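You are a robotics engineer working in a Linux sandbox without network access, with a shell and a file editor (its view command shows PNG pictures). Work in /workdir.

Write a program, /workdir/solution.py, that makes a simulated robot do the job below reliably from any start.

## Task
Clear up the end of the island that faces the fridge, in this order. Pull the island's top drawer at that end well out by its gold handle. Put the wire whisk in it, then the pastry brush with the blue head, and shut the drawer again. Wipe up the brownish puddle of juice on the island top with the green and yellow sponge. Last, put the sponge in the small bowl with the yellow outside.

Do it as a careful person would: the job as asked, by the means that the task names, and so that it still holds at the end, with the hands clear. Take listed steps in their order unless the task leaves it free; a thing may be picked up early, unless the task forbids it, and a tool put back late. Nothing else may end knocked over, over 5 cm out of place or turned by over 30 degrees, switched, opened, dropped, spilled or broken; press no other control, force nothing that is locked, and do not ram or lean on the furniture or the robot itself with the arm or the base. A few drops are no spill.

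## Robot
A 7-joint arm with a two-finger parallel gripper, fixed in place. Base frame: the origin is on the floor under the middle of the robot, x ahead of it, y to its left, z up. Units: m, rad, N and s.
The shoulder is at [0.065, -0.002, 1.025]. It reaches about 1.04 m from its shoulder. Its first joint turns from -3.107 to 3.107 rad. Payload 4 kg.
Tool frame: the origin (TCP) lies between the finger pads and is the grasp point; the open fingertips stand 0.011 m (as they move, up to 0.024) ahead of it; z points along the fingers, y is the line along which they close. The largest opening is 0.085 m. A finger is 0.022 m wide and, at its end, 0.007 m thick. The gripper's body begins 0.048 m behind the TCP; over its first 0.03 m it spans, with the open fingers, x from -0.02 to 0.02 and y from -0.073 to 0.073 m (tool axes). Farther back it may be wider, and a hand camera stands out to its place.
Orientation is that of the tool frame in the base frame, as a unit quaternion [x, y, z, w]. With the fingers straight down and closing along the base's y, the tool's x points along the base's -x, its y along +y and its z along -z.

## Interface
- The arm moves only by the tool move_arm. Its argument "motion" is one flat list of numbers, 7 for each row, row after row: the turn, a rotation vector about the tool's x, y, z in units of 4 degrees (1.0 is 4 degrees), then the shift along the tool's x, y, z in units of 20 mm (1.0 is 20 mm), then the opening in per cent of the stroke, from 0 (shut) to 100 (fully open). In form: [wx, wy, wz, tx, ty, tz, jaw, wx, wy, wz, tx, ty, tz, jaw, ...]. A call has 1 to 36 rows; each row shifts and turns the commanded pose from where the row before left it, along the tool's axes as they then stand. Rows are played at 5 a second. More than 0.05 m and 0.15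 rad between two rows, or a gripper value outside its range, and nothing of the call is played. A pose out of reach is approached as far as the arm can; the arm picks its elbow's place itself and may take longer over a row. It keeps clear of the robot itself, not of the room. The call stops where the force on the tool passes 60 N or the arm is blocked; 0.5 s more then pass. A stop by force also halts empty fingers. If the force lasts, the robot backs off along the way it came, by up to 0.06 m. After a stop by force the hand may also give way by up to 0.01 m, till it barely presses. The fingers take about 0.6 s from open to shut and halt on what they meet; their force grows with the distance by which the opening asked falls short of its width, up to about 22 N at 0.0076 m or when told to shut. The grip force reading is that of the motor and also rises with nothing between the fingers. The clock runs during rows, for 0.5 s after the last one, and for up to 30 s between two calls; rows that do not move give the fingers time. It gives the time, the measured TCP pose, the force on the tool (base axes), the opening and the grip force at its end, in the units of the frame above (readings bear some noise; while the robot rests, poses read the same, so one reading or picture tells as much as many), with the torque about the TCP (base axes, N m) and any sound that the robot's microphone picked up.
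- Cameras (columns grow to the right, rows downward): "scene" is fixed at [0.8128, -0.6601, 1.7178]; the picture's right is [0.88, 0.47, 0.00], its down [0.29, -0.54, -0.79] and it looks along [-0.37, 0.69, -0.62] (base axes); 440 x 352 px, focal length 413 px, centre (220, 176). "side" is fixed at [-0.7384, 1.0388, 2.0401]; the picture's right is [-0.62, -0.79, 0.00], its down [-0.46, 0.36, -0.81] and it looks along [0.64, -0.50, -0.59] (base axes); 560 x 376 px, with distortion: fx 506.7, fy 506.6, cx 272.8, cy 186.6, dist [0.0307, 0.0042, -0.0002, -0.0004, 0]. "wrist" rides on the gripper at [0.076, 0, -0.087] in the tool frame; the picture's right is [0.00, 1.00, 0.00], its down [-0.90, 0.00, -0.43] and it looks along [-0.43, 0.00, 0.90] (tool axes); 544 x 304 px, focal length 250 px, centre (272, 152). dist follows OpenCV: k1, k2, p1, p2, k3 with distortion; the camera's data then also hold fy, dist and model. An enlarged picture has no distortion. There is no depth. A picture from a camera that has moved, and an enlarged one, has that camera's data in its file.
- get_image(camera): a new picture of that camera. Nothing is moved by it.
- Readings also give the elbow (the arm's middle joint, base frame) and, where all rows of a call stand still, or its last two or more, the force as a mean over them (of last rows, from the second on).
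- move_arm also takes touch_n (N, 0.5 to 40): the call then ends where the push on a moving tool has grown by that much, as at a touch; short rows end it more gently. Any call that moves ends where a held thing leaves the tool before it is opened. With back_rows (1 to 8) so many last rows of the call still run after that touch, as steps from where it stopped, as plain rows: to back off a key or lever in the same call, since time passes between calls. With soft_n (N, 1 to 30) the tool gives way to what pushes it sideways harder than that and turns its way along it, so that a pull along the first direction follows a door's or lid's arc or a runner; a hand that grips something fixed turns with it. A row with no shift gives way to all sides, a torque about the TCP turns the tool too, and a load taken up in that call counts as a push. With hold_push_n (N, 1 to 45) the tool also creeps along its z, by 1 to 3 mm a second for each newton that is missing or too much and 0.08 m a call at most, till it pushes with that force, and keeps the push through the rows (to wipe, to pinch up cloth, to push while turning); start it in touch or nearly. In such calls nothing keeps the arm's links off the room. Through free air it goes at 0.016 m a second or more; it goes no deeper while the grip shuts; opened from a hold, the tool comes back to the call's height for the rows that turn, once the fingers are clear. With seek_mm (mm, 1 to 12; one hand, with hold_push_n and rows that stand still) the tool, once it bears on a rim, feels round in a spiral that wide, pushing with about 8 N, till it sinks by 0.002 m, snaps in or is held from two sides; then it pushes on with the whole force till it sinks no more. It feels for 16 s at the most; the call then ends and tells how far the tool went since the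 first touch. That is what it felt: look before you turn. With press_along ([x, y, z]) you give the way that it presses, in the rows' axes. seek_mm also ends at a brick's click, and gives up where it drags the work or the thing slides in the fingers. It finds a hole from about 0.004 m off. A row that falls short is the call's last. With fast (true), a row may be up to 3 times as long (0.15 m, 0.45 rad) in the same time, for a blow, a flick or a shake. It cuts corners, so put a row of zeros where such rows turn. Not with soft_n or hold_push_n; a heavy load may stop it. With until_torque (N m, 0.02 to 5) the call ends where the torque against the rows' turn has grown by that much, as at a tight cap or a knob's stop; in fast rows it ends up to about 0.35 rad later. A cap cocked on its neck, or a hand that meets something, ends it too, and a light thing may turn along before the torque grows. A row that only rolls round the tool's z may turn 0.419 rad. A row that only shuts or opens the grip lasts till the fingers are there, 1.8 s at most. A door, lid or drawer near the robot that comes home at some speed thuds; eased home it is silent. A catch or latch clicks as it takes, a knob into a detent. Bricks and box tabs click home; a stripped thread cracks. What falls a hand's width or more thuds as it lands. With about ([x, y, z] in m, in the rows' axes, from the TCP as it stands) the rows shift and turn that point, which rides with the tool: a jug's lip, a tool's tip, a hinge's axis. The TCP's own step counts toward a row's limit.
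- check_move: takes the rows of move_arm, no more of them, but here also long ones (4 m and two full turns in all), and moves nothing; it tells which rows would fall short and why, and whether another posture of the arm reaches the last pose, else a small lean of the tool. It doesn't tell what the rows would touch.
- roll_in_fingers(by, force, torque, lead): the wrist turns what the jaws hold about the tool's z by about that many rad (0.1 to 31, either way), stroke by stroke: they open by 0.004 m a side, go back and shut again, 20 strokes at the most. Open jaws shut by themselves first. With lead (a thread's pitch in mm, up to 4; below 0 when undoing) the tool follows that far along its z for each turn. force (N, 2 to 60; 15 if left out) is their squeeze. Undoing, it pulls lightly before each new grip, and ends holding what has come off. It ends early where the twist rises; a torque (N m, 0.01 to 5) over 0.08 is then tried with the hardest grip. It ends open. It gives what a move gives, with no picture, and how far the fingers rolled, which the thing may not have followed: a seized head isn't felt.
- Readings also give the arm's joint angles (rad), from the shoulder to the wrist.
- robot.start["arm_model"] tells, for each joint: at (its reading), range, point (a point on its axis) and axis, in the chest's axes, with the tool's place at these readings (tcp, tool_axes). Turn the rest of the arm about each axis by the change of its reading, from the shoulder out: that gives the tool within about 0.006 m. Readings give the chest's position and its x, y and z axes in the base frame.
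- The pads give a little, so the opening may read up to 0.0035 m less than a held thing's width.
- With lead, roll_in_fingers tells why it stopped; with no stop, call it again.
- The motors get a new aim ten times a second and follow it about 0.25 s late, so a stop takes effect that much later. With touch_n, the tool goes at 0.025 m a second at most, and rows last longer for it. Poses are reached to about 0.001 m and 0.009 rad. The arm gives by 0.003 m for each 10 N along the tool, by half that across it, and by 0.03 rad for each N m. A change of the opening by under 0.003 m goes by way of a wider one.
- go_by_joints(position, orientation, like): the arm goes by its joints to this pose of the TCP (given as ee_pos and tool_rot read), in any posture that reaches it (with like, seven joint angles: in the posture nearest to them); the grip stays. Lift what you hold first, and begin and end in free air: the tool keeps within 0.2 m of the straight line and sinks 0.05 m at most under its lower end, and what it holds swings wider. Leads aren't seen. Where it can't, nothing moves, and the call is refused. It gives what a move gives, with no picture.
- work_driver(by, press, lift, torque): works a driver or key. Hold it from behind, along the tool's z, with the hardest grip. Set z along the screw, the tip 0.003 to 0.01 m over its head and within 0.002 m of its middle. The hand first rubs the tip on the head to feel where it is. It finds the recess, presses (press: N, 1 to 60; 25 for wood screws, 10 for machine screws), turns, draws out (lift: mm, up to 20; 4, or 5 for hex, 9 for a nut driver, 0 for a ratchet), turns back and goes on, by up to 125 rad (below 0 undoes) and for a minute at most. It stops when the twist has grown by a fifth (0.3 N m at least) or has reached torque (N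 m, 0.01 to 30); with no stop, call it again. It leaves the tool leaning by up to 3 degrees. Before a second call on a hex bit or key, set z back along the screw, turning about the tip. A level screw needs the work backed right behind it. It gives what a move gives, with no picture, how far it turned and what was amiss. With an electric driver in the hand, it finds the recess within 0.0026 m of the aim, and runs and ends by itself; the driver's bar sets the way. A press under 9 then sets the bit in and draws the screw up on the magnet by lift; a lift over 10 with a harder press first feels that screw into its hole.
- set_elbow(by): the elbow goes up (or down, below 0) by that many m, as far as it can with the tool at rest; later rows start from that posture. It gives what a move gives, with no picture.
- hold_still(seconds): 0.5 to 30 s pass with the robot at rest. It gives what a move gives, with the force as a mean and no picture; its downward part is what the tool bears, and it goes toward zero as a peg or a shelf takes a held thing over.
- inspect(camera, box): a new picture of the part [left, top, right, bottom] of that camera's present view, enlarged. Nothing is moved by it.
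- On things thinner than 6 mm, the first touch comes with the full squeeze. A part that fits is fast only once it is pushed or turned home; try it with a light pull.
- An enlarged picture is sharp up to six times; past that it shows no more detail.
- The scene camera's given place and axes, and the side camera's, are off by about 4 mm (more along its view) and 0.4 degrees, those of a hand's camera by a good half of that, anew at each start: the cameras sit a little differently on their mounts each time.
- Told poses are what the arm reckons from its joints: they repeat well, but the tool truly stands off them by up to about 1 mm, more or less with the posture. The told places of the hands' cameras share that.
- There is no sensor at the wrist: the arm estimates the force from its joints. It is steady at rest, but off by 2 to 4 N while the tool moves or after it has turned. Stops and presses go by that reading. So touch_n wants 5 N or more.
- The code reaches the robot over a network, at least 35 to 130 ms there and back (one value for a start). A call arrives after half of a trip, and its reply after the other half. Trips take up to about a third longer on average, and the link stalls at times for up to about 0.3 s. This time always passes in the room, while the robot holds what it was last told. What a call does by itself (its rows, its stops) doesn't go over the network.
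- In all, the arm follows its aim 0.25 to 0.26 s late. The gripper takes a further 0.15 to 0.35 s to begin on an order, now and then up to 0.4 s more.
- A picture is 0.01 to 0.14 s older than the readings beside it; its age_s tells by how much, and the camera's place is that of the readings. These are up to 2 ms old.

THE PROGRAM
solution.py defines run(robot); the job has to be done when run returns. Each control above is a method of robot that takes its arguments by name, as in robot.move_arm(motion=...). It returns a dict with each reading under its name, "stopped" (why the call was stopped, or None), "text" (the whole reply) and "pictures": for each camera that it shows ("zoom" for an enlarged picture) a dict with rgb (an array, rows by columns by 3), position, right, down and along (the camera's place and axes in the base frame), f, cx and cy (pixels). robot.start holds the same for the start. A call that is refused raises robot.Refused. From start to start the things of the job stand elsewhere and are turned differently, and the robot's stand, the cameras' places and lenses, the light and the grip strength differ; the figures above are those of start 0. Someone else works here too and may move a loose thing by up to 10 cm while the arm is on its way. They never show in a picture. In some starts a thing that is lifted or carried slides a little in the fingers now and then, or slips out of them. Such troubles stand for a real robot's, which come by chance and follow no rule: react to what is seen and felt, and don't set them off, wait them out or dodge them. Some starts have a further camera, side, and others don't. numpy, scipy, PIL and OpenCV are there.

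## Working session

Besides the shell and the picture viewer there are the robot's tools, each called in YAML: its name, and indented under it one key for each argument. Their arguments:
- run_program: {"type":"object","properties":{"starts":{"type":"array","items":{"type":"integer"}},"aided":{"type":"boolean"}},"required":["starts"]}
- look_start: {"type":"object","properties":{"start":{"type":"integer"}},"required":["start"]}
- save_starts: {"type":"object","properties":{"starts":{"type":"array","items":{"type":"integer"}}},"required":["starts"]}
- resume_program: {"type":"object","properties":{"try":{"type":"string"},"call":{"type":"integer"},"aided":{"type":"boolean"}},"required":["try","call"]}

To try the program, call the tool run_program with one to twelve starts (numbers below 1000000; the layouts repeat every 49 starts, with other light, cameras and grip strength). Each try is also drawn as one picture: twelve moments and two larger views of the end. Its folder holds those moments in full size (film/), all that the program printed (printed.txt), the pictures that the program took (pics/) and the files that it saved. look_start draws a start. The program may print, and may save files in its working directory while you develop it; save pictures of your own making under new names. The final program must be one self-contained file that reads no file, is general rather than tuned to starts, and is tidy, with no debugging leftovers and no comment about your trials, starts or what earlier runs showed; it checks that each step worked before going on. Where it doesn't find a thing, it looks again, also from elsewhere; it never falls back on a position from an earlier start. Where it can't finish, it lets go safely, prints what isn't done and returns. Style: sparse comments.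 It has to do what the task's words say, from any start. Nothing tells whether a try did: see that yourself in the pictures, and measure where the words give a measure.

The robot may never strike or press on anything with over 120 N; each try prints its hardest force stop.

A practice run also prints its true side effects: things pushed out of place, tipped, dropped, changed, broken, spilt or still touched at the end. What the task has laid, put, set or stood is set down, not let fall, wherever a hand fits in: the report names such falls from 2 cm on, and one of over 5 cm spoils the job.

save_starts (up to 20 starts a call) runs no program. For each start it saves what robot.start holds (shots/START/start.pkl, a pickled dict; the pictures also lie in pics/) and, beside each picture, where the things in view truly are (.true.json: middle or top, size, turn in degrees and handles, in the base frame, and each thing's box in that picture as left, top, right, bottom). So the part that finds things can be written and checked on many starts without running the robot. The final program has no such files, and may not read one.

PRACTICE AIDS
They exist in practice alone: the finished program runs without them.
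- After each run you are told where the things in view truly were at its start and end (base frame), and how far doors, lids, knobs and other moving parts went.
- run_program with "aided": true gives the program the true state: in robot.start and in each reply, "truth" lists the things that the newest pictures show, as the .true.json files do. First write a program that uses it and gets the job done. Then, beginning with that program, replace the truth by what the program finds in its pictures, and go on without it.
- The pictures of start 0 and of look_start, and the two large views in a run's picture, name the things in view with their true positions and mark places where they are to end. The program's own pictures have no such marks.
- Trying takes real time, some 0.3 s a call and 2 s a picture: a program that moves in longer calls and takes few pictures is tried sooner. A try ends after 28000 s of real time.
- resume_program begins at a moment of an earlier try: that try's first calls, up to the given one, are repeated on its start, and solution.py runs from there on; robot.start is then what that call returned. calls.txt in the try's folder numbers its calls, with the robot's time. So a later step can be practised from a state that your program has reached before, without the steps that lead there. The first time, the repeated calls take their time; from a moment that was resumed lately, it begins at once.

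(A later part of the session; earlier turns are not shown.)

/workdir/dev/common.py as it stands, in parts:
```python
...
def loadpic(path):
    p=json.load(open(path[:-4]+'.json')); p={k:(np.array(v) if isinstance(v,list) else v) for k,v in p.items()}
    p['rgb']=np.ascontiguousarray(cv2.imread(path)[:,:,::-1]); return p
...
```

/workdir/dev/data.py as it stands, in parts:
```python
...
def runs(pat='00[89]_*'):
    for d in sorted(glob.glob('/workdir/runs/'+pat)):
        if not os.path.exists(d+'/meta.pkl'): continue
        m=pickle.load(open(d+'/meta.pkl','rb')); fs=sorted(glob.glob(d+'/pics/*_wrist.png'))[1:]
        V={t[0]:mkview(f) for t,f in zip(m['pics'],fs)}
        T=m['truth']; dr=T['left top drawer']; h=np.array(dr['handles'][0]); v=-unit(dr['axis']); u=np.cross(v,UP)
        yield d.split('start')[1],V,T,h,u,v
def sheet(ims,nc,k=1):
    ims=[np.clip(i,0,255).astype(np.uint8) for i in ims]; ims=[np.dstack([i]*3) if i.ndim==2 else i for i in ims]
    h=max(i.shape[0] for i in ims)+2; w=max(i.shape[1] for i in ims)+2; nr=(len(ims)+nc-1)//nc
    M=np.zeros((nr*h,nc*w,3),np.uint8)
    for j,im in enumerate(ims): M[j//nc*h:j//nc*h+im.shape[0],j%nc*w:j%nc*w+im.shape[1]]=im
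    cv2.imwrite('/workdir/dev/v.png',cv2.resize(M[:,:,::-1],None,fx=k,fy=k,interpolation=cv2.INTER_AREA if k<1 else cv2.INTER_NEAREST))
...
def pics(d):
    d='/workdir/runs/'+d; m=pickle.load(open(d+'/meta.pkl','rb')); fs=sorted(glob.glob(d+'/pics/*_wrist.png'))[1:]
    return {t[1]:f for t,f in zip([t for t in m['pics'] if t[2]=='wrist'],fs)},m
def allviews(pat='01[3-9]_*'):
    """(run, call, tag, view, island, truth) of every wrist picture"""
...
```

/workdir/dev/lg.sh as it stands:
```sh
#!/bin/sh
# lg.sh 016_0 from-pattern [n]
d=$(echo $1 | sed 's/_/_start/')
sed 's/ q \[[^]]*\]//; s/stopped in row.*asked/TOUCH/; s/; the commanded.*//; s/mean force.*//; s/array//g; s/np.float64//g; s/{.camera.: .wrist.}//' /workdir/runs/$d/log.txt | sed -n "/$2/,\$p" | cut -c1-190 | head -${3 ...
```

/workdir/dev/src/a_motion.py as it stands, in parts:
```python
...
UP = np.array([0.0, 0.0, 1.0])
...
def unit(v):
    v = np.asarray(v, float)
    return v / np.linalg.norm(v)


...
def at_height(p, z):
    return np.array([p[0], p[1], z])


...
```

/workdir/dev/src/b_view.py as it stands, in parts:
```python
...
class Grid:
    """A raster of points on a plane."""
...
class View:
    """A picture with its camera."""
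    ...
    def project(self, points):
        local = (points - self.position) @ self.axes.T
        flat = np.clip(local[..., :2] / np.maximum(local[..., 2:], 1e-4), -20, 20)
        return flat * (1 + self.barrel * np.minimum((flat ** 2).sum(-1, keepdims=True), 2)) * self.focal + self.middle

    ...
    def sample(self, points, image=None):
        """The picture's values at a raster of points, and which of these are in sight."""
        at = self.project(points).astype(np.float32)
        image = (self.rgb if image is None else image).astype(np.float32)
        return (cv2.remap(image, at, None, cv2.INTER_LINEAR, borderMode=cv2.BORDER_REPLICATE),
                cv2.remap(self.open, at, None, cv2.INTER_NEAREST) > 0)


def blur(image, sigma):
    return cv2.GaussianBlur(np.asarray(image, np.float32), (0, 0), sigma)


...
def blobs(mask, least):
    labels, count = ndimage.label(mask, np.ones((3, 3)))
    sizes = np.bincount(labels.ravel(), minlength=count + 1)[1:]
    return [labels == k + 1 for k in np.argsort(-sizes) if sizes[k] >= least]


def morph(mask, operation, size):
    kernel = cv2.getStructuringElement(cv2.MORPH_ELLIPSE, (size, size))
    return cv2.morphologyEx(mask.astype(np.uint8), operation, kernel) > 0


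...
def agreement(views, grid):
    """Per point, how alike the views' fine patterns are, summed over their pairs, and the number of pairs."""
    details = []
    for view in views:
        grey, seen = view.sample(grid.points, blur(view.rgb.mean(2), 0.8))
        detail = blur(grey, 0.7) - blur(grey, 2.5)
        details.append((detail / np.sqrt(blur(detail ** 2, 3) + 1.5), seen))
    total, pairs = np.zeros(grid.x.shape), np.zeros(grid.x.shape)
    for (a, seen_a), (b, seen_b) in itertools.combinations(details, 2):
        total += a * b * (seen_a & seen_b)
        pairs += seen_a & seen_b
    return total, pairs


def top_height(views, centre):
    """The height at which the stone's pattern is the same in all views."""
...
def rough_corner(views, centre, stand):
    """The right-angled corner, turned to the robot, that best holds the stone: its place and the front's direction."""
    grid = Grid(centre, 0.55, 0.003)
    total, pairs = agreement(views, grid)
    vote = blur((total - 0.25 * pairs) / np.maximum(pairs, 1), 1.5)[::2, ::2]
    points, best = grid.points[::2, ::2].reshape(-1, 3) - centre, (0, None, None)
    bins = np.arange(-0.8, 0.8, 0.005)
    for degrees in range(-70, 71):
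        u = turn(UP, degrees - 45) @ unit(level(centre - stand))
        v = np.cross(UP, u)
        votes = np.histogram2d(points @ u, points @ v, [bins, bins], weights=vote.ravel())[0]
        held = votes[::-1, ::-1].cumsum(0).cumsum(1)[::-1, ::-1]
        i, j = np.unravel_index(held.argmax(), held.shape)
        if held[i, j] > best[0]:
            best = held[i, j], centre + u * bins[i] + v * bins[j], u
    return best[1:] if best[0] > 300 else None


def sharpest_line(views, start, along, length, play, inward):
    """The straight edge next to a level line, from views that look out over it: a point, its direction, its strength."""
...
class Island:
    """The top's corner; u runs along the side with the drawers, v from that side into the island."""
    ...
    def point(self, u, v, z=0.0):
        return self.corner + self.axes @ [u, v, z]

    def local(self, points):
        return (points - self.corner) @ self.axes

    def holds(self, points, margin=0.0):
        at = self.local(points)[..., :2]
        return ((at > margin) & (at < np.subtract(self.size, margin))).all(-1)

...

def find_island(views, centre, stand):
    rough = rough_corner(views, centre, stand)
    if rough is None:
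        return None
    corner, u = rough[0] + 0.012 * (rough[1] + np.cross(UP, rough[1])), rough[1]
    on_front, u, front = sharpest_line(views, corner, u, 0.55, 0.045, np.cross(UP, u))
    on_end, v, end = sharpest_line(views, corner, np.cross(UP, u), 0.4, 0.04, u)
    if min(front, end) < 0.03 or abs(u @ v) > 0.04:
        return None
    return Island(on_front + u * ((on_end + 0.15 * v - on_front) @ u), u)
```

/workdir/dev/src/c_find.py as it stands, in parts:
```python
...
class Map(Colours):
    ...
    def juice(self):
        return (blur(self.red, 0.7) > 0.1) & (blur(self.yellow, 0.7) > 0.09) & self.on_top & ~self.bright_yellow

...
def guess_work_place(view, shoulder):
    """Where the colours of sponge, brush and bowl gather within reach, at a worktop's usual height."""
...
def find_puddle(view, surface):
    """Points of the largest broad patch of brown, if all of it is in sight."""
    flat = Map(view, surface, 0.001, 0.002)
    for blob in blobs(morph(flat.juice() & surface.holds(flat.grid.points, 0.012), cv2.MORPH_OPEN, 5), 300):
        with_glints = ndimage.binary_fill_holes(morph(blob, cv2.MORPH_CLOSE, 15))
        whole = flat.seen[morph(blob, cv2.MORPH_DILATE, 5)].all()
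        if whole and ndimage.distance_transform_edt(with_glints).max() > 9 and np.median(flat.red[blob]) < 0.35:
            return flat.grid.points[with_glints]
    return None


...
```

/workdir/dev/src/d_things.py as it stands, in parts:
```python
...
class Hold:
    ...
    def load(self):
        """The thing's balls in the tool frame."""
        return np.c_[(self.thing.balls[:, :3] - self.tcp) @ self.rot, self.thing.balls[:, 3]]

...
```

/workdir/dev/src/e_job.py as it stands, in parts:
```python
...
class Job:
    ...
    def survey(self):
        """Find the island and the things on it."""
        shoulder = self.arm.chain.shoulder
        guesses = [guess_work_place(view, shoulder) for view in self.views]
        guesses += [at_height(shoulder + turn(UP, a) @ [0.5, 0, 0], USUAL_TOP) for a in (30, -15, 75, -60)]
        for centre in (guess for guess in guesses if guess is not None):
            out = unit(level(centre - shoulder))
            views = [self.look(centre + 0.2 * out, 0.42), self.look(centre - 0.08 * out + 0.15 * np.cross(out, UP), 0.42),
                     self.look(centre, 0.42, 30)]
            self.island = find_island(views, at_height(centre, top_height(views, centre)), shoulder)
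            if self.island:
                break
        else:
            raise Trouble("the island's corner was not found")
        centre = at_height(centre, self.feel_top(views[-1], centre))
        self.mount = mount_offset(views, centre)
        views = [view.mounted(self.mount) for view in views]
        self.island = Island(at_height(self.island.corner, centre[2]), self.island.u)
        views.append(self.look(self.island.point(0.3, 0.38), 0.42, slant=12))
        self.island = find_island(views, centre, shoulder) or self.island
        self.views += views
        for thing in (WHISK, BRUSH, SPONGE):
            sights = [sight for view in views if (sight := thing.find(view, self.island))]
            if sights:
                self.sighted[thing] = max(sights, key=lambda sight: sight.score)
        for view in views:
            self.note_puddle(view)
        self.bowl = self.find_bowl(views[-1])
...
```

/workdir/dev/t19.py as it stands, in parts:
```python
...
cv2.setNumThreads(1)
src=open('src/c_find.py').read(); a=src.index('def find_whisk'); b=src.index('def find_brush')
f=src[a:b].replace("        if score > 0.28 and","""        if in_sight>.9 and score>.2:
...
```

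View /workdir/dev/v.png

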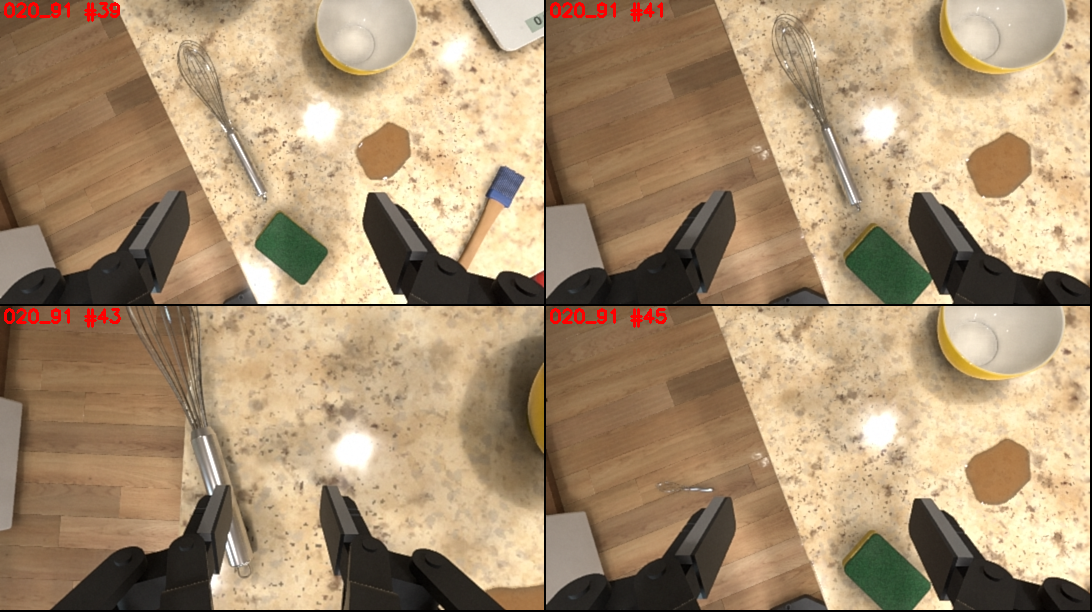

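```bash
cd /workdir/dev; cat > t22.py <<'E'
from data import *
import sys
ims=[]
for r,k,tag,V,isl,T in allviews(sys.argv[1]):
    if tag not in('survey','wipe'): continue
    v=V(); p=find_puddle(v,isl)
    if p is not None:
        l=isl.local(p.mean(0))
        if np.hypot(l[0]-.29,l[1]-.27)>.04:
            print(r,k,tag,len(p),l.round(3))
            im=v.rgb.copy(); px=v.project(p).astype(int); cv2.polylines(im,[cv2.convexHull(px.astype(np.int32))],True,(0,0,255)); cv2.putText(im,f'{r} #{k}',(3,16),0,.6,(255,0,0),2); ims.append(im)
if ims: sheet(ims[:6],2)
E
python3 t22.py '0[12][07-9]_*'; ./lg.sh 020_62 '== wipe' 40
```

```text
020_62 5 survey 2325 [0.06  0.461 0.001]
020_62 9 survey 1336 [0.397 0.28  0.001]
020_62 16 survey 2566 [0.06  0.456 0.001]
020_62 58 wipe 605 [0.049 0.637 0.001]
== wipe
   > rank (23, 0.48) 0.2s
#44 109.6 move 16  [0.5891, -0.2088, 0.9171] F [0.1, 4.4, -0.2] w 0.0852 0.0  
#45 111.4 go_b 0  [0.5879, -0.2093, 0.9179] F [1.0, 5.5, 0.9] w 0.0852 0.0 dq 0.01 
   MOVED 46 strawberry [1.058 0.01  0.923] by [19. 59. -3.] in tool [-97. -54. 434.] 97.0
#46 113.6 move 8  [0.7041, -0.1608, 1.138] F [0.3, 5.4, 0.3] w 0.0852 0.0  
#47 117.4 move 16  [0.7008, 0.2738, 1.1145] F [3.2, 4.2, 0.5] w 0.0852 0.0  
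#48 118.6 go_b 0  [0.6991, 0.2741, 1.1141] F [2.3, 5.0, 1.1] w 0.0852 0.0 dq 0.03 
#49 121.6 move 12  [0.4605, 0.5967, 1.1016] F [1.7, 4.0, 0.7] w 0.0852 0.0  
#50 get_image 
   > rank (19, 0.43) 0.2s
#51 125.1 move 12  [0.4439, 0.5066, 1.1436] F [0.0, 5.2, 0.3] w 0.0852 0.1  
#52 126.6 go_b 0  [0.445, 0.5064, 1.142] F [-0.8, 5.1, 0.2] w 0.0852 0.0 dq 0.00 
#53 get_image 
   > rank (24, 0.58) 0.2s
#54 129.9 move 11  [0.4254, 0.5017, 1.1519] F [-1.3, 4.4, 1.2] w 0.0852 0.0  
#55 131.5 go_b 0  [0.4249, 0.5018, 1.1515] F [-0.6, 3.7, 1.6] w 0.0852 0.1 dq 0.01 
#56 134.5 move 12  [0.4235, 0.487, 1.2118] F [-0.1, 5.7, -0.6] w 0.0852 0.1  
#57 136.1 go_b 0  [0.4233, 0.4873, 1.2109] F [-0.8, 4.3, -0.6] w 0.0852 0.1 dq 0.01 
#58 get_image 
   > rank (41, 0.31) 0.2s
#59 139.8 move 12  [0.547, 0.1671, 1.2016] F [0.2, 5.1, 1.3] w 0.0852 0.1  
#60 141.7 go_b 0  [0.5472, 0.1673, 1.2024] F [1.7, 5.4, 0.3] w 0.0852 0.0 dq 0.04 
#61 143.3 move 5  [0.4387, 0.1244, 1.1617] F [1.0, 4.2, -0.3] w 0.0852 0.0  
#62 144.5 go_b 0  [0.4382, 0.1245, 1.163] F [1.1, 4.2, -1.5] w 0.0852 0.1 dq 0.12 
#63 get_image 
   > follow_bowl False 0.1s
   > locate (([0.4798, 0.1374, 0.9099]), ([ 0.4184,  0.9083, -0.    ]), 0.97) 2.8s
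   > resting ((0.91), (0.0)) 0.0s
   > rank (54, 0.21) 0.2s
   > rank (100, 0.61) 1.1s
#64 151.7 move 4  [0.4541, 0.1418, 1.0815] F [0.1, 4.6, 0.7] w 0.0852 0.2  
#65 153.8 go_b 0  [0.4541, 0.142, 1.0828] F [0.7, 4.0, -0.4] w 0.0852 0.1 dq 0.12 
#66 155.2 move 4  [0.4774, 0.1327, 1.0205] F [0.1, 4.6, 0.8] w 0.0852 0.0  
#67 156.5 go_b 0  [0.4774, 0.1326, 1.0207] F [1.7, 4.2, 1.2] w 0.0852 0.0 dq 0.01 
#68 get_image 
   > refind (([0.4797, 0.1374, 0.9099]), ([0.416 , 0.9094, 0.    ]), 0.84) 0.1s
#69 157.7 move 2  [0.477, 0.1319, 0.9799] F [0.8, 5.7, 0.8] w 0.0852 0.0  
#70 159.9 move 8 {'touch_n': 8} [0.4777, 0.1327, 0.9398] F [0.1, -0.4, 1.9] w 0.0852 0.1  
   MOVED 71 sponge [0.481 0.139 0.926] by [2. 2. 0.] in tool [-2. -0. 19.] None
```

View /workdir/dev/v.png

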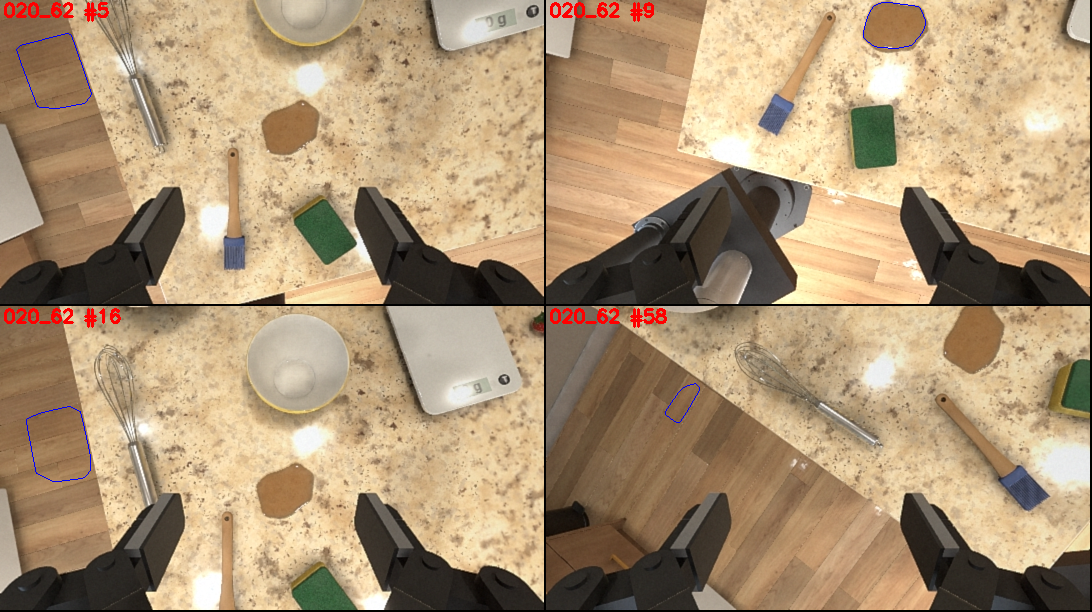

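```bash
cd /workdir/dev; cat > t23.py <<'E'
from data import *
import sys
for d in sorted(glob.glob('/workdir/runs/'+sys.argv[1])):
    if not os.path.exists(d+'/meta.pkl'): continue
    m=pickle.load(open(d+'/meta.pkl','rb')); e=m.get('extra')
    if not e or not e['island'] or 'left top drawer' not in m['truth']: continue
    isl=Island(*e['island']); dr=m['truth']['left top drawer']; h=np.array(dr['handles'][0]); v=-unit(dr['axis'])
    print(os.path.basename(d).replace('start',''), 'u %.0f ang %.1f z %.0f'%((isl.local(h)[0]-.427)*1e3, np.degrees(v@isl.u), isl.top*1e3-910),end=' | ')
E
python3 t23.py '0[12]*_*'; echo; ./lg.sh 020_62 '== survey' 45
```

```text
012_5 u 1 ang -0.1 z 0 | 012_9 u -0 ang 0.1 z -0 | 013_11 u -1 ang 0.0 z -0 | 013_12 u 1 ang -0.0 z -1 | 013_14 u -1 ang 0.3 z 0 | 013_15 u 2 ang -0.2 z -1 | 013_4 u -0 ang -0.0 z -0 | 013_7 u 0 ang -0.1 z -0 | 013_8 u 1 ang 0.0 z -0 | 013_9 u -1 ang 0.1 z -0 | 014_11 u -0 ang -0.0 z -0 | 014_4 u 1 ang -0.1 z -0 | 014_8 u 1 ang -0.0 z -0 | 014_9 u 1 ang 0.0 z -0 | 015_5 u 1 ang -0.1 z 0 | 015_8 u 2 ang -0.0 z -0 | 016_0 u -0 ang -0.2 z -0 | 016_5 u 1 ang -0.1 z -0 | 016_8 u 2 ang 0.0 z -0 | 016_9 u 1 ang -0.1 z -0 | 017_21 u 0 ang 0.0 z 0 | 017_28 u -0 ang -0.0 z -0 | 017_31 u -1 ang 0.0 z -0 | 017_34 u 2 ang 0.1 z -0 | 017_44 u 2 ang -0.1 z -0 | 017_5 u 1 ang -0.1 z -0 | 017_7 u 0 ang -0.1 z -0 | 017_9 u -0 ang 0.0 z -0 | 018_71 u 1 ang -0.3 z -0 | 018_72 u 1 ang 0.2 z -0 | 018_73 u 1 ang 0.0 z 4 | 018_75 u 0 ang 0.1 z -0 | 018_78 u 0 ang 0.1 z -1 | 018_79 u 1 ang 0.1 z -1 | 018_82 u -1 ang 0.1 z 0 | 018_84 u 0 ang 0.0 z -1 | 018_85 u 0 ang 0.2 z 0 | 018_89 u 2 ang 0.0 z -0 | 018_92 u 1 ang 0.0 z -1 | 018_95 u 1 ang -0.0 z 1 | 019_21 u 0 ang -0.0 z 0 | 019_71 u 1 ang -0.2 z -0 | 019_72 u 1 ang 0.2 z -0 | 019_85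 u 1 ang 0.1 z 0 | 019_92 u 1 ang 0.2 z -0 | 019_95 u 2 ang -0.2 z 1 | 020_49 u -0 ang 0.0 z -0 | 020_53 u 1 ang -0.1 z -0 | 020_59 u 0 ang -0.1 z -0 | 020_62 u 106 ang 0.0 z -0 | 020_65 u 1 ang -0.1 z -1 | 020_73 u 0 ang 0.2 z -0 | 020_87 u 1 ang 0.0 z 0 | 020_90 u 1 ang 0.1 z -0 | 020_91 u -0 ang 0.3 z -0 | 020_92 u 1 ang 0.3 z -0 | 020_96 u 1 ang 0.1 z 0 | 020_97 u 2 ang 0.0 z -0 | 
== survey
   > rank (30, 0.27) 0.2s
#1 2.6 move 8  [0.2964, 0.2635, 1.2443] F [1.2, 0.5, -0.6] w 0.0852 0.1  
#2 4.0 go_b 0  [0.2965, 0.2636, 1.2443] F [0.8, 0.2, -0.2] w 0.0852 0.2 dq 0.18 
#3 7.8 move 16  [0.5494, 0.2798, 1.2129] F [1.7, 1.4, -1.2] w 0.0852 0.1  
#4 9.3 go_b 0  [0.5498, 0.2784, 1.2132] F [3.0, 1.5, -1.7] w 0.0852 0.2 dq 0.01 
#5 get_image 
   > rank (37, 0.19) 0.2s
#6 12.8 move 12  [0.3741, 0.0278, 1.2113] F [2.8, 0.6, -0.7] w 0.0852 0.0  
#7 get_image 
   > rank (35, 0.22) 0.2s
#8 15.3 move 8  [0.3912, 0.1645, 1.2123] F [2.5, -2.3, -0.5] w 0.0852 0.1  
#9 get_image 
   > rank (1, 0.12) 0.1s
#10 23.3 move 8  [0.4239, 0.2072, 1.0202] F [4.4, 0.1, -0.7] w 0.0 23.0  
#11 25.0 go_b 0  [0.4244, 0.2068, 1.0203] F [2.4, -0.2, -1.5] w 0.0 23.2 dq 0.02 
#12 26.1 move 2  [0.4249, 0.2064, 0.9695] F [1.0, 0.1, 0.1] w 0.0 23.2  
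#13 30.6 move 33 {'touch_n': 6} [0.4249, 0.2068, 0.934] F [1.6, -0.7, 2.8] w 0.0 22.9  TOUCH
#14 31.8 move 3  [0.424, 0.2066, 1.0206] F [1.9, 0.4, -2.7] w 0.0 23.4  
   > rank (23, 0.05) 0.2s
#15 34.7 move 8  [0.5799, 0.2849, 1.2065] F [2.1, -0.3, -1.0] w 0.0852 0.0  
#16 get_image 
== open
   > rank (4, 0.34) 0.2s
#17 52.0 move 12  [0.5625, 0.0457, 1.0726] F [4.1, 1.6, -0.6] w 0.0852 0.1  
#18 53.5 go_b 0  [0.5629, 0.0456, 1.0728] F [1.9, 0.4, 0.2] w 0.0852 0.0 dq 0.00 
#19 56.5 move 12  [0.4387, -0.1056, 0.985] F [2.7, -0.9, -1.0] w 0.0852 0.1  
#20 58.0 go_b 0  [0.438, -0.1052, 0.9836] F [1.7, -1.4, -0.5] w 0.0852 0.0 dq 0.01 
#21 61.8 move 16  [0.3513, -0.0698, 0.9475] F [1.8, -2.9, -1.8] w 0.0852 0.0  
#22 63.6 go_b 0  [0.351, -0.0699, 0.9477] F [1.2, -2.1, -2.2] w 0.0852 0.1 dq 0.04 
#23 get_image 
   > rank (5, 0.09) 0.2s
#24 66.2 move 8  [0.3052, -0.1086, 0.8613] F [2.5, -2.0, -0.2] w 0.0852 0.0  
#25 get_image 
   > rank (20, 0.5) 0.2s
#26 68.9 move 8  [0.4294, -0.0929, 0.8099] F [-0.6, -1.1, 0.4] w 0.0344 0.0  
#27 69.9 move 2  [0.4605, -0.0622, 0.8025] F [1.0, -3.8, -1.3] w 0.0344 0.1  
#28 72.1 move 8 {'touch_n': 8} [0.4848, -0.0385, 0.7937] F [-0.4, 0.9, 2.1] w 0.0344 0.1  
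#29 73.7 move 2  [0.4848, -0.0382, 0.7955] F [0.5, 0.5, 2.5] w 0.012 42.7  
#30 77.5 move 16 {'touch_n': 18} [0.4313, -0.0918, 0.7954] F [5.4, 4.4, 1.2] w 0.012 43.0  
#31 81.6 move 19 {'touch_n': 7} [0.4162, -0.1068, 0.7956] F [-0.1, -1.2, 1.5] w 0.012 42.5  TOUCH
#32 82.4 move 1  [0.4164, -0.1067, 0.7956] F [-4.0, -1.8, 3.2] w 0.012 42.9  
#33 84.0 move 2  [0.4176, -0.1055, 0.7946] F [-2.5, -0.3, -0.1] w 0.0336 0.0  
#34 85.4 move 2  [0.3823, -0.1405, 0.8052] F [-1.4, -1.6, 2.7] w 0.0336 0.1  
   !! Trouble it meets the robot's pedestal after 0.10 m, which leaves no room for the hand
```

```bash
cd /workdir/dev; cat > t24.py <<'E'
from data import *
import sys
L=[x for x in allviews('020_start62') if x[2]=='survey']; V=[x[3]() for x in L]; isl=L[0][4]
centre=isl.point(.37,.15); stand=np.array([.065,0,1.025])
for n in (3,4):
    views=V[:n]
    r=rough_corner(views,centre,stand); print(n,isl.local(r[0]),np.degrees(r[1]@isl.v))
    corner, u = r[0] + 0.012 * (r[1] + np.cross(UP, r[1])), r[1]
    a=sharpest_line(views, corner, u, 0.55, 0.045, np.cross(UP, u)); b=sharpest_line(views, corner, np.cross(UP, a[1]), 0.4, 0.04, a[1])
    print(isl.local(a[0]),a[2],isl.local(b[0]),b[2],a[1]@b[1])
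grid=Grid(centre,.55,.003,isl.u); ims=[]
for n in (3,4):
    total,pairs=agreement(V[:n],grid); vote=blur((total-.25*pairs)/np.maximum(pairs,1),1.5)
    ims.append(128+vote[::-1]*150)
for v in V:
    rgb,seen=v.sample(grid.points); ims.append((rgb*seen[...,None])[::-1])
sheet(ims,3)
E
python3 t24.py
```

```text
3 [ 0.09 -0.01  0.  ] -0.04473978319171531
[0.102 0.    0.   ] 0.3245245018741308 [0.106 0.002 0.   ] 0.430809284877279 7.370286093367025e-17
4 [-0.007 -0.016  0.   ] 0.9552159572442375
[ 0.004 -0.     0.   ] 0.31558460219426493 [-0.    -0.004  0.   ] 0.07390614206574794 0.004999937501171658
```

View /workdir/dev/v.png

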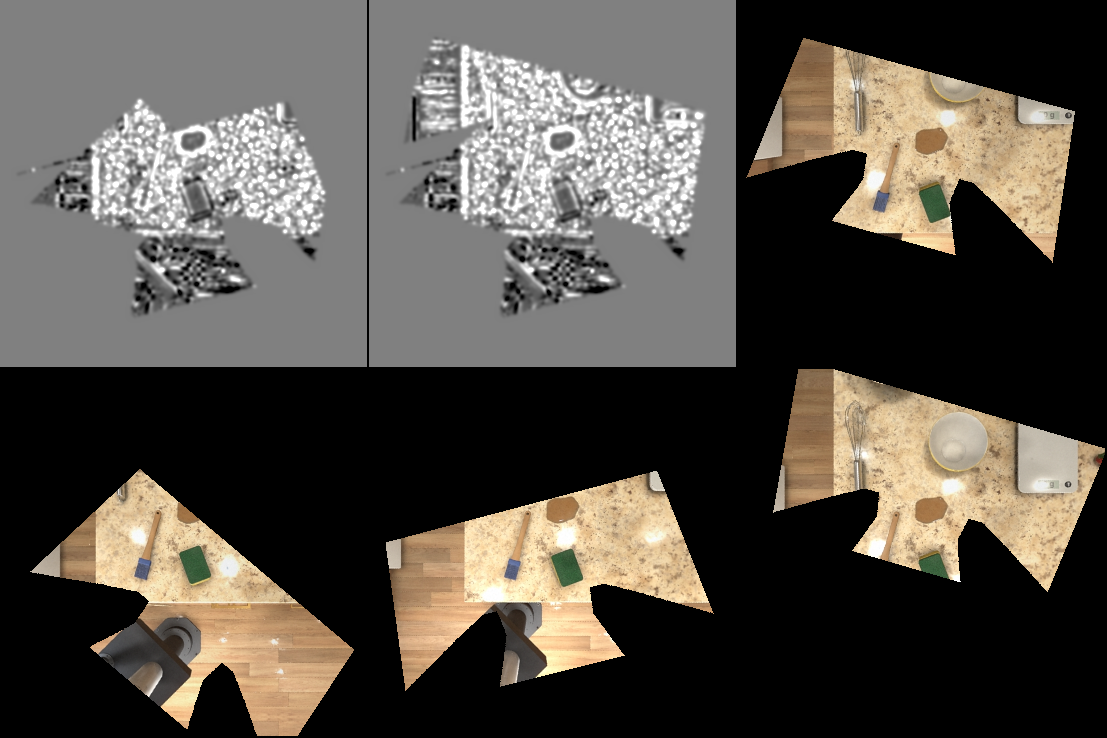

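```bash
cd /workdir/dev; python3 - <<'E'
import re
p='src/b_view.py'; s=open(p).read()
s=s.replace('''        details.append((detail / np.sqrt(blur(detail ** 2, 3) + 1.5), seen))
    total, pairs = np.zeros(grid.x.shape), np.zeros(grid.x.shape)
    for (a, seen_a), (b, seen_b) in itertools.combinations(details, 2):
        total += a * b * (seen_a & seen_b)
        pairs += seen_a & seen_b
''','''        details.append((detail / np.sqrt(blur(detail ** 2, 3) + 1.5), seen, view.position))
    total, pairs = np.zeros(grid.x.shape), np.zeros(grid.x.shape)
    for (a, seen_a, eye_a), (b, seen_b, eye_b) in itertools.combinations(details, 2):
        if np.linalg.norm(eye_a - eye_b) > 0.08:
            total += a * b * (seen_a & seen_b)
            pairs += seen_a & seen_b
''')
i=s.index('def find_island')
s=s[:i]+'''def fit_edges(views, corner, u):
    """The island whose two edges run next to this guess, or None."""
    on_front, u, front = sharpest_line(views, corner, u, 0.55, 0.045, np.cross(UP, u))
    on_end, v, end = sharpest_line(views, corner, np.cross(UP, u), 0.4, 0.04, u)
    if min(front, end) < 0.03 or abs(u @ v) > 0.04:
        return None
    return Island(on_front + u * ((on_end + 0.15 * v - on_front) @ u), u)
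'''
s=s.replace("best = held[i, j], centre + u * bins[i] + v * bins[j], u","best = held[i, j], centre + u * (bins[i] + 0.012) + v * (bins[j] + 0.012), u")
open(p,'w').write(s)
p='src/e_job.py'; s=open(p).read()
s=s.replace('''            self.island = find_island(views, at_height(centre, top_height(views, centre)), shoulder)
''','''            rough = rough_corner(views, at_height(centre, top_height(views, centre)), shoulder)
            self.island = rough and fit_edges(views, *rough)
''')
s=s.replace("self.island = find_island(views, centre, shoulder) or self.island","self.island = fit_edges(views, self.island.corner, self.island.u) or self.island")
open(p,'w').write(s)
p='src/c_find.py'; s=open(p).read()
s=s.replace('''    for blob in blobs(morph(flat.juice() & surface.holds(flat.grid.points, 0.012), cv2.MORPH_OPEN, 5), 300):
''','''    inland = flat.seen & surface.holds(flat.grid.points, 0.006)
    for blob in blobs(morph(flat.juice(), cv2.MORPH_OPEN, 5), 300):
''').replace("whole = flat.seen[morph(blob, cv2.MORPH_DILATE, 5)].all()\n        if whole and ndimage","whole = inland[morph(blob, cv2.MORPH_DILATE, 5)].all()\n        if whole and ndimage")
s=s.replace('"""Points of the largest broad patch of brown, if all of it is in sight."""','"""Points of the largest broad patch of brown that has stone in sight all round it."""')
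open(p,'w').write(s)
E
cat > t24.py <<'E'
from data import *
import sys
stand=np.array([.065,0,1.025])
for d in sorted(glob.glob('/workdir/runs/'+sys.argv[1])):
    n=os.path.basename(d)
    L=[x for x in allviews(n) if x[2]=='survey']
    if not L: continue
    V=[x[3]() for x in L][:4]; isl=L[0][4]; T=L[0][5]; h=np.array(pics(n)[1]['truth']['left top drawer']['handles'][0])
    g=[guess_work_place(View(loadpic(f)),stand) for f in sorted(glob.glob(d+'/pics/000_s*.png'))]
    centre=at_height(next(x for x in g if x is not None),.91)
    r=rough_corner(V[:3],centre,stand); corner,u=r
    a=sharpest_line(V[:3], corner, u, 0.55, 0.045, np.cross(UP, u)); b=sharpest_line(V[:3], corner, np.cross(UP, a[1]), 0.4, 0.04, a[1])
    i1=fit_edges(V[:3],*r); i2=fit_edges(V,i1.corner,i1.u)
    print(n,'rough',(i2.local(corner)[:2]*1e3).round(),'str %.2f %.2f'%(a[2],b[2]),'u %.0f %.0f'%((i1.local(h)[0]-.427)*1e3,(i2.local(h)[0]-.427)*1e3),'base %.2f'%min(np.linalg.norm(a.position-b.position) for a,b in itertools.combinations(V[:3],2)),[0 if p is None else len(p) for p in (find_puddle(v,i2) for v in V)],flush=True)
E
python3 t24.py '01[378]_*' > /tmp/a.txt & python3 t24.py '020_*'; wait; cat /tmp/a.txt
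```

```text
020_start49 rough [-1. -1.] str 0.39 0.59 u -1 -1 base 0.17 [0, 0, 1307, 1374]
020_start53 rough [ 8. -6.] str 0.46 0.66 u 1 1 base 0.17 [1445, 0, 1411, 1446]
020_start59 rough [ 1. -0.] str 0.54 0.47 u 0 0 base 0.17 [0, 0, 1406, 1397]
020_start62 rough [-6.  6.] str 0.32 0.42 u -0 0 base 0.17 [1364, 0, 1353, 1383]
020_start65 rough [-4.  4.] str 0.36 0.29 u 0 0 base 0.11 [920, 0, 1062, 1331]
020_start73 rough [-4. 14.] str 0.28 0.44 u 0 0 base 0.11 [0, 0, 0, 825]
020_start87 rough [-1. -3.] str 0.42 0.66 u 1 1 base 0.11 [1344, 0, 1474, 1468]
020_start90 rough [-6. -2.] str 0.28 0.46 u 1 1 base 0.11 [0, 1445, 1202, 1478]
020_start91 rough [ 5. -2.] str 0.42 0.32 u -0 -0 base 0.12 [1022, 1446, 1228, 850]
020_start92 rough [-2.  0.] str 0.42 0.50 u 1 1 base 0.11 [668, 0, 1315, 1417]
020_start96 rough [ 5. -0.] str 0.46 0.67 u 1 1 base 0.12 [0, 0, 1414, 1413]
020_start97 rough [1. 3.] str 0.24 0.44 u 1 2 base 0.11 [0, 0, 1336, 1384]
013_start11 rough [-20.  44.] str 0.38 0.52 u -1 -1 base 0.20 [1412, 0, 0, 1439]
013_start12 rough [2. 0.] str 0.42 0.51 u -0 -0 base 0.11 [1362, 0, 931, 1421]
013_start14 rough [-1.  4.] str 0.36 0.33 u 0 0 base 0.11 [1243, 0, 0, 1373]
013_start15 rough [ 6. -2.] str 0.48 0.39 u 2 2 base 0.11 [811, 0, 1290, 1389]
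013_start4 rough [ 8. -5.] str 0.42 0.61 u 0 0 base 0.17 [1373, 0, 1352, 1416]
013_start7 rough [-3. -4.] str 0.38 0.43 u -0 -0 base 0.11 [669, 0, 1287, 1367]
013_start8 rough [ 2. -3.] str 0.33 0.43 u 0 0 base 0.11 [1223, 0, 1005, 1360]
013_start9 rough [-4. -0.] str 0.29 0.50 u -0 -0 base 0.11 [562, 0, 1226, 1436]
017_start21 rough [-6. -1.] str 0.42 0.47 u -0 -0 base 0.11 [1409, 0, 0, 1415]
017_start28 rough [-2.  8.] str 0.27 0.55 u -0 -0 base 0.20 [1523, 0, 1123, 1481]
017_start31 rough [-11.  25.] str 0.41 0.57 u -0 -0 base 0.17 [1238, 0, 0, 1400]
017_start34 rough [-0. -4.] str 0.38 0.51 u 2 2 base 0.11 [0, 0, 1359, 1387]
017_start44 rough [-11.   2.] str 0.32 0.51 u 1 1 base 0.11 [1143, 0, 1357, 870]
017_start5 rough [-1.  1.] str 0.36 0.47 u 1 1 base 0.11 [1311, 0, 1137, 1402]
017_start7 rough [-3. -5.] str 0.38 0.43 u -0 -0 base 0.11 [674, 0, 1287, 1379]
017_start9 rough [-4. -0.] str 0.29 0.51 u 0 0 base 0.11 [546, 0, 0, 1440]
018_start71 rough [-2. -0.] str 0.35 0.59 u 1 1 base 0.11 [1405, 0, 1423, 1387]
018_start72 rough [-8. 18.] str 0.22 0.51 u 1 1 base 0.17 [1427, 0, 0, 1454]
018_start73 rough [-2.  8.] str 0.30 0.41 u 2 2 base 0.11 [0, 0, 0]
018_start75 rough [-1. 10.] str 0.30 0.49 u -0 -0 base 0.17 [1360, 0, 0, 1405]
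018_start78 rough [ 5. -3.] str 0.29 0.30 u -0 -0 base 0.11 [1455, 1413, 900, 1406]
018_start79 rough [-15.  26.] str 0.28 0.27 u 1 1 base 0.11 [0, 1418, 0, 1396]
018_start82 rough [-5.  8.] str 0.28 0.55 u -0 -0 base 0.11 [0, 0, 1457, 1514]
018_start84 rough [ 3. -2.] str 0.42 0.45 u -1 -1 base 0.11 [790, 0, 1371, 1429]
018_start85 rough [1. 2.] str 0.39 0.61 u 1 1 base 0.11 [0, 0, 1469, 1475]
018_start89 rough [ 5. -0.] str 0.32 0.59 u 2 2 base 0.17 [1446, 0, 1544, 1500]
018_start92 rough [-2.  0.] str 0.42 0.51 u 1 1 base 0.11 [665, 0, 1323, 1419]
018_start95 rough [-0. -0.] str 0.31 0.67 u 2 2 base 0.11 [0, 0, 1569, 1537]
```

```bash
cd /workdir/dev; ./lg.sh 020_97 '== brush' 200 | grep -v "rank\|follow_bowl\|go_b" | sed -n '1,/== shut/p' | cut -c1-150
```

```text
== brush
#63 158.8 move 12  [0.3292, 0.3781, 1.1634] F [-2.9, -0.7, -3.0] w 0.0852 0.0  
#65 get_image 
   > locate (([0.3531, 0.4128, 0.9098]), ([0.0035, 1.    , 0.    ]), 1.29) 0.9s
   > resting ((0.91), (0.0)) 0.0s
#66 168.1 move 8  [0.3518, 0.4121, 1.0155] F [-4.2, -0.4, -3.0] w 0.0464 0.0  
#68 get_image 
   > refind (([0.3535, 0.4128, 0.9098]), ([-0.0051,  1.    ,  0.    ]), 0.39) 0.1s
   MOVED 69 pastry brush [0.387 0.424 0.916] by [32. 11.  0.] in tool [11. 34. 59.] 87.0
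#69 170.8 move 2  [0.3531, 0.4131, 0.975] F [-4.0, 1.7, -2.2] w 0.0464 0.1  
   MOVED 70 pastry brush [0.444 0.444 0.916] by [57. 20.  0.] in tool [30. 89. 18.] 83.0
#70 173.0 move 8 {'touch_n': 8} [0.3548, 0.4135, 0.9345] F [1.2, -0.2, 0.4] w 0.0464 0.1  
#71 174.5 move 2  [0.3548, 0.4135, 0.9348] F [0.4, -0.8, 1.6] w 0.0 31.6  
#72 176.1 move 2  [0.3548, 0.4136, 0.9348] F [0.4, -0.1, 1.7] w 0.0464 0.1  
#73 177.4 move 3  [0.3533, 0.4127, 1.0154] F [1.4, 0.2, 0.0] w 0.0464 0.1  
#74 179.9 move 8  [0.3279, 0.3782, 1.1621] F [1.0, -1.3, -1.8] w 0.0852 0.1  
#76 get_image 
#77 183.6 move 4  [0.4145, 0.41, 1.1629] F [0.3, -2.4, -1.8] w 0.0852 0.1  
#79 get_image 
   > locate (([0.442 , 0.4415, 0.9098]), ([0.0845, 0.9964, 0.    ]), 1.37) 1.5s
   > resting ((0.91), (0.0)) 0.0s
#80 192.6 move 8  [0.4427, 0.4421, 1.0151] F [-0.5, -1.7, 1.0] w 0.0464 0.0  
#81 get_image 
   > refind (([0.4431, 0.4414, 0.9098]), ([0.1154, 0.9933, 0.    ]), 0.78) 0.1s
#82 193.8 move 2  [0.4433, 0.441, 0.9753] F [0.2, -0.3, -0.7] w 0.0464 0.1  
#83 196.2 move 9 {'touch_n': 8} [0.4429, 0.4411, 0.9345] F [-1.4, 0.4, 0.1] w 0.0464 0.0  
#84 198.0 move 2  [0.443, 0.4411, 0.9343] F [-1.4, 0.4, 0.9] w 0.02 38.4  
#85 get_image 
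   > slid 0.002 0.0s
   MOVED 86 pastry brush [0.442 0.444 0.947] by [-2.  0. 31.] in tool [ 3. -0. 19.] 83.0
#86 199.4 move 3  [0.4418, 0.4411, 0.9655] F [-0.1, -0.3, -0.3] w 0.02 39.4  
   MOVED 87 pastry brush [0.447 0.431 0.916] by [  5. -13. -31.] in tool [  1. -14.  50.] 65.0
#87 201.5 move 24  [0.4552, 0.4201, 0.9656] F [0.7, -0.3, 0.9] w 0.0 31.0  stopped in row 8: the held thing left the tool
   !! Slipped the brush slipped out
#88 202.4 move 2  [0.4549, 0.4199, 1.0202] F [-0.2, -0.9, -0.7] w 0.0 31.3  
#89 205.0 move 8  [0.4258, 0.3893, 1.1609] F [0.1, -0.5, 0.0] w 0.0848 0.1  
#90 get_image 
   > locate (([0.4479, 0.4296, 0.9098]), ([0.4496, 0.8932, 0.    ]), 1.36) 0.8s
   > resting ((0.91), (0.0)) 0.0s
#91 212.6 move 8  [0.4484, 0.4303, 1.0155] F [-0.7, -0.9, -0.6] w 0.046 0.1  
#92 get_image 
   > refind None 0.1s
#93 215.1 move 8  [0.4189, 0.3965, 1.1622] F [-0.2, -1.5, 0.4] w 0.0848 0.2  
#94 get_image 
   > locate (([0.4467, 0.4309, 0.9098]), ([0.3496, 0.9369, 0.    ]), 1.02) 0.7s
   > resting ((0.91), (0.0)) 0.0s
#95 222.9 move 8  [0.4464, 0.4321, 1.0153] F [-1.4, -1.0, 0.8] w 0.046 0.1  
#96 get_image 
   > refind (([0.4466, 0.431 , 0.9098]), ([0.4282, 0.9037, 0.    ]), 0.75) 0.1s
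#97 224.0 move 2  [0.4468, 0.4307, 0.9745] F [-0.3, -1.4, 1.2] w 0.046 0.0  
#98 226.2 move 8 {'touch_n': 8} [0.447, 0.4308, 0.9355] F [0.4, 2.7, -2.8] w 0.046 0.1  
#99 227.8 move 2  [0.4469, 0.4308, 0.9359] F [1.2, 0.8, -1.8] w 0.0204 38.9  
#100 get_image 
   > slid 0.0 0.0s
   MOVED 101 pastry brush [0.447 0.432 0.945] by [-1.  1. 29.] in tool [ 1.  1. 20.] 65.0
#101 228.8 move 2  [0.4461, 0.4316, 0.965] F [-0.1, 0.9, -3.2] w 0.0204 39.1  
   MOVED 102 pastry brush [0.474 0.284 0.757] by [  27. -148. -188.] in tool [   7. -116.  209.] 2.0
#102 233.4 move 23  [0.4658, 0.1667, 0.9649] F [0.9, 0.3, -1.3] w 0.0 29.3  heard: thud | stopped in row 21: the held thing left the tool
   !! Slipped the brush slipped out
#103 234.6 move 2  [0.4648, 0.1693, 1.0202] F [-0.4, -0.8, -1.7] w 0.0 29.1  
#104 236.9 move 8  [0.4267, 0.1504, 1.1618] F [-1.0, 0.5, -2.3] w 0.0852 0.1  
#106 get_image 
#107 240.8 move 8  [0.333, 0.1156, 1.2234] F [-0.3, -1.3, -1.4] w 0.0852 0.1  
#109 244.8 move 8  [0.3417, 0.0748, 1.1961] F [1.0, -0.8, 0.4] w 0.0852 0.0  
#111 get_image 
#112 250.5 move 8  [0.4224, 0.1247, 1.3838] F [-0.4, -0.5, 0.2] w 0.0852 0.0  
#114 254.0 move 8  [0.5714, 0.2122, 1.4411] F [-1.7, -0.5, 1.3] w 0.0852 0.1  
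#116 259.3 move 16  [0.4769, 0.5528, 1.1475] F [0.1, -1.4, -1.1] w 0.0852 0.1  
#118 262.9 move 8  [0.2374, 0.6416, 1.2087] F [1.1, 0.9, -0.4] w 0.0852 0.2  
#119 get_image 
#120 265.8 move 8  [0.4667, 0.6142, 1.1774] F [1.5, 0.2, -2.1] w 0.0852 0.1  
#122 get_image 
#123 270.2 move 8  [0.5286, 0.3981, 1.2077] F [0.8, -1.5, -1.2] w 0.0852 0.0  
#125 get_image 
#126 275.6 move 9  [0.2632, 0.3607, 1.208] F [0.9, 0.0, 0.0] w 0.0852 0.1  
#128 get_image 
   > locate None 4.9s
   !! Missing the brush was not found
#129 279.7 move 8  [0.3999, 0.2532, 1.1403] F [1.1, 2.6, -1.8] w 0.0852 0.1  
#131 283.6 move 8  [0.4704, 0.0943, 1.081] F [1.3, 0.7, -1.5] w 0.0852 0.0  
#133 get_image 
   > in drawer brush (([0.475 , 0.2889, 0.7421]), ([0.9898, 0.1424, 0.    ]), 0.91)
== shut
```

```bash
cd /workdir/dev; sed -i 's/corner, u, 0.55, 0.045, np.cross/corner, u, 0.55, 0.07, np.cross/; s/0.4, 0.04, u)/0.4, 0.05, u)/; s/min(front, end) < 0.03/min(front, end) < 0.12/' src/b_view.py; sed -i 's/0.55, 0.045/0.55, 0.07/; s/0.4, 0.04,/0.4, 0.05,/' t24.py; python3 t24.py '01[378]_*' > /tmp/a.txt & python3 t24.py '020_*' > /tmp/b.txt; python3 t24.py '01[69]_*' >> /tmp/b.txt; wait; cat /tmp/a.txt /tmp/b.txt | sed 's/_start/_/; s/rough.*str//; s/base.*//' | tr '\n' '|'; echo;  ./lg.sh 020_53 '== open' 200 | grep -v "rank\|follow_bowl\|go_b" | sed -n '1,/== shut/p' | grep "touch\|!!\|==\|refind"| cut -c1-150
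```

```text
013_11  0.38 0.52 u -1 -1 |013_12  0.43 0.52 u -0 -0 |013_14  0.37 0.34 u 0 0 |013_15  0.48 0.39 u 2 2 |013_4  0.43 0.62 u 0 0 |013_7  0.39 0.43 u -0 -0 |013_8  0.34 0.43 u 0 0 |013_9  0.29 0.50 u -0 -0 |017_21  0.42 0.47 u -0 -0 |017_28  0.26 0.56 u -0 -0 |017_31  0.41 0.57 u -0 -0 |017_34  0.39 0.51 u 2 2 |017_44  0.33 0.51 u 1 1 |017_5  0.36 0.48 u 1 1 |017_7  0.38 0.44 u -0 -0 |017_9  0.29 0.51 u 0 0 |018_71  0.34 0.60 u 1 1 |018_72  0.22 0.52 u 1 1 |018_73  0.31 0.42 u 2 2 |018_75  0.31 0.50 u -0 -0 |018_78  0.29 0.31 u -0 -0 |018_79  0.29 0.27 u 1 1 |018_82  0.28 0.55 u -0 -0 |018_84  0.43 0.46 u -1 -1 |018_85  0.39 0.61 u 1 1 |018_89  0.33 0.59 u 2 2 |018_92  0.43 0.52 u 1 1 |018_95  0.32 0.67 u 2 2 |020_49  0.38 0.59 u -1 -1 |020_53  0.46 0.67 u 1 1 |020_59  0.55 0.47 u 0 0 |020_62  0.32 0.43 u -0 0 |020_65  0.36 0.29 u 0 0 |020_73  0.28 0.44 u 0 0 |020_87  0.43 0.65 u 0 1 |020_90  0.29 0.46 u 1 1 |020_91  0.43 0.33 u -0 -0 |020_92  0.43 0.51 u 1 1 |020_96  0.47 0.68 u 1 1 |020_97  0.25 0.45 u 1 2 |016_0  0.42 0.69 u -0 -0 |016_5  0.37 0.47 u 1 1 |016_8  0.34 0.46 u 1 1 |016_9  0.29 0.52 u 0 0 |019_21  0.41 0.48 u -0 -0 |019_71  0.35 0.58 u 1 1 |019_72  0.22 0.51 u 1 1 |019_85  0.39 0.61 u 1 1 |019_92  0.43 0.51 u 1 1 |019_95  0.32 0.67 u 2 2 |
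== open
#27 68.5 move 7 {'touch_n': 8} [0.5522, -0.111, 0.7956] F [0.3, -0.3, 0.0] w 0.0339 0.1  
#29 77.6 move 35 {'touch_n': 18} [0.4283, -0.2348, 0.7983] F [3.2, 1.9, 0.0] w 0.0136 44.7  
#30 79.8 move 18 {'touch_n': 7} [0.4221, -0.2411, 0.7982] F [2.6, -2.4, 0.0] w 0.0136 44.4  TOUCH
== whisk
   > refind None 0.2s
   > refind (([0.5204, 0.3297, 0.91  ]), ([0.7056, 0.7086, 0.    ]), 0.72) 0.1s
#51 124.5 move 9 {'touch_n': 8} [0.5363, 0.3448, 0.9363] F [-2.8, -1.8, 4.2] w 0.0464 0.1  
#57 139.6 move 36 {'touch_n': 7} [0.4801, -0.0883, 0.7973] F [0.2, 0.5, -3.7] w 0.02 44.8  
#58 141.8 move 8 {'touch_n': 7} [0.4878, -0.0808, 0.771] F [1.1, -0.6, 0.3] w 0.02 44.8  TOUCH
== brush
   > refind (([0.4996, 0.0884, 0.91  ]), ([-0.2675,  0.9636,  0.    ]), 0.46) 0.1s
#73 177.3 move 8 {'touch_n': 8} [0.499, 0.0892, 0.9363] F [1.1, 0.1, 1.5] w 0.0464 0.1  
   !! Slipped the brush slipped out
   > refind (([0.4965, 0.0816, 0.91  ]), ([-0.197 ,  0.9804,  0.    ]), 0.38) 0.1s
#84 195.4 move 9 {'touch_n': 8} [0.4965, 0.0817, 0.9344] F [-2.5, 2.3, 1.7] w 0.0461 0.0  
#90 209.2 move 36 {'touch_n': 7} [0.5169, -0.1477, 0.7944] F [1.0, 0.4, -0.8] w 0.02 44.9  
#91 210.8 move 8 {'touch_n': 7} [0.5209, -0.1435, 0.7787] F [-2.3, -0.8, 1.0] w 0.02 44.6  TOUCH
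== shut
```

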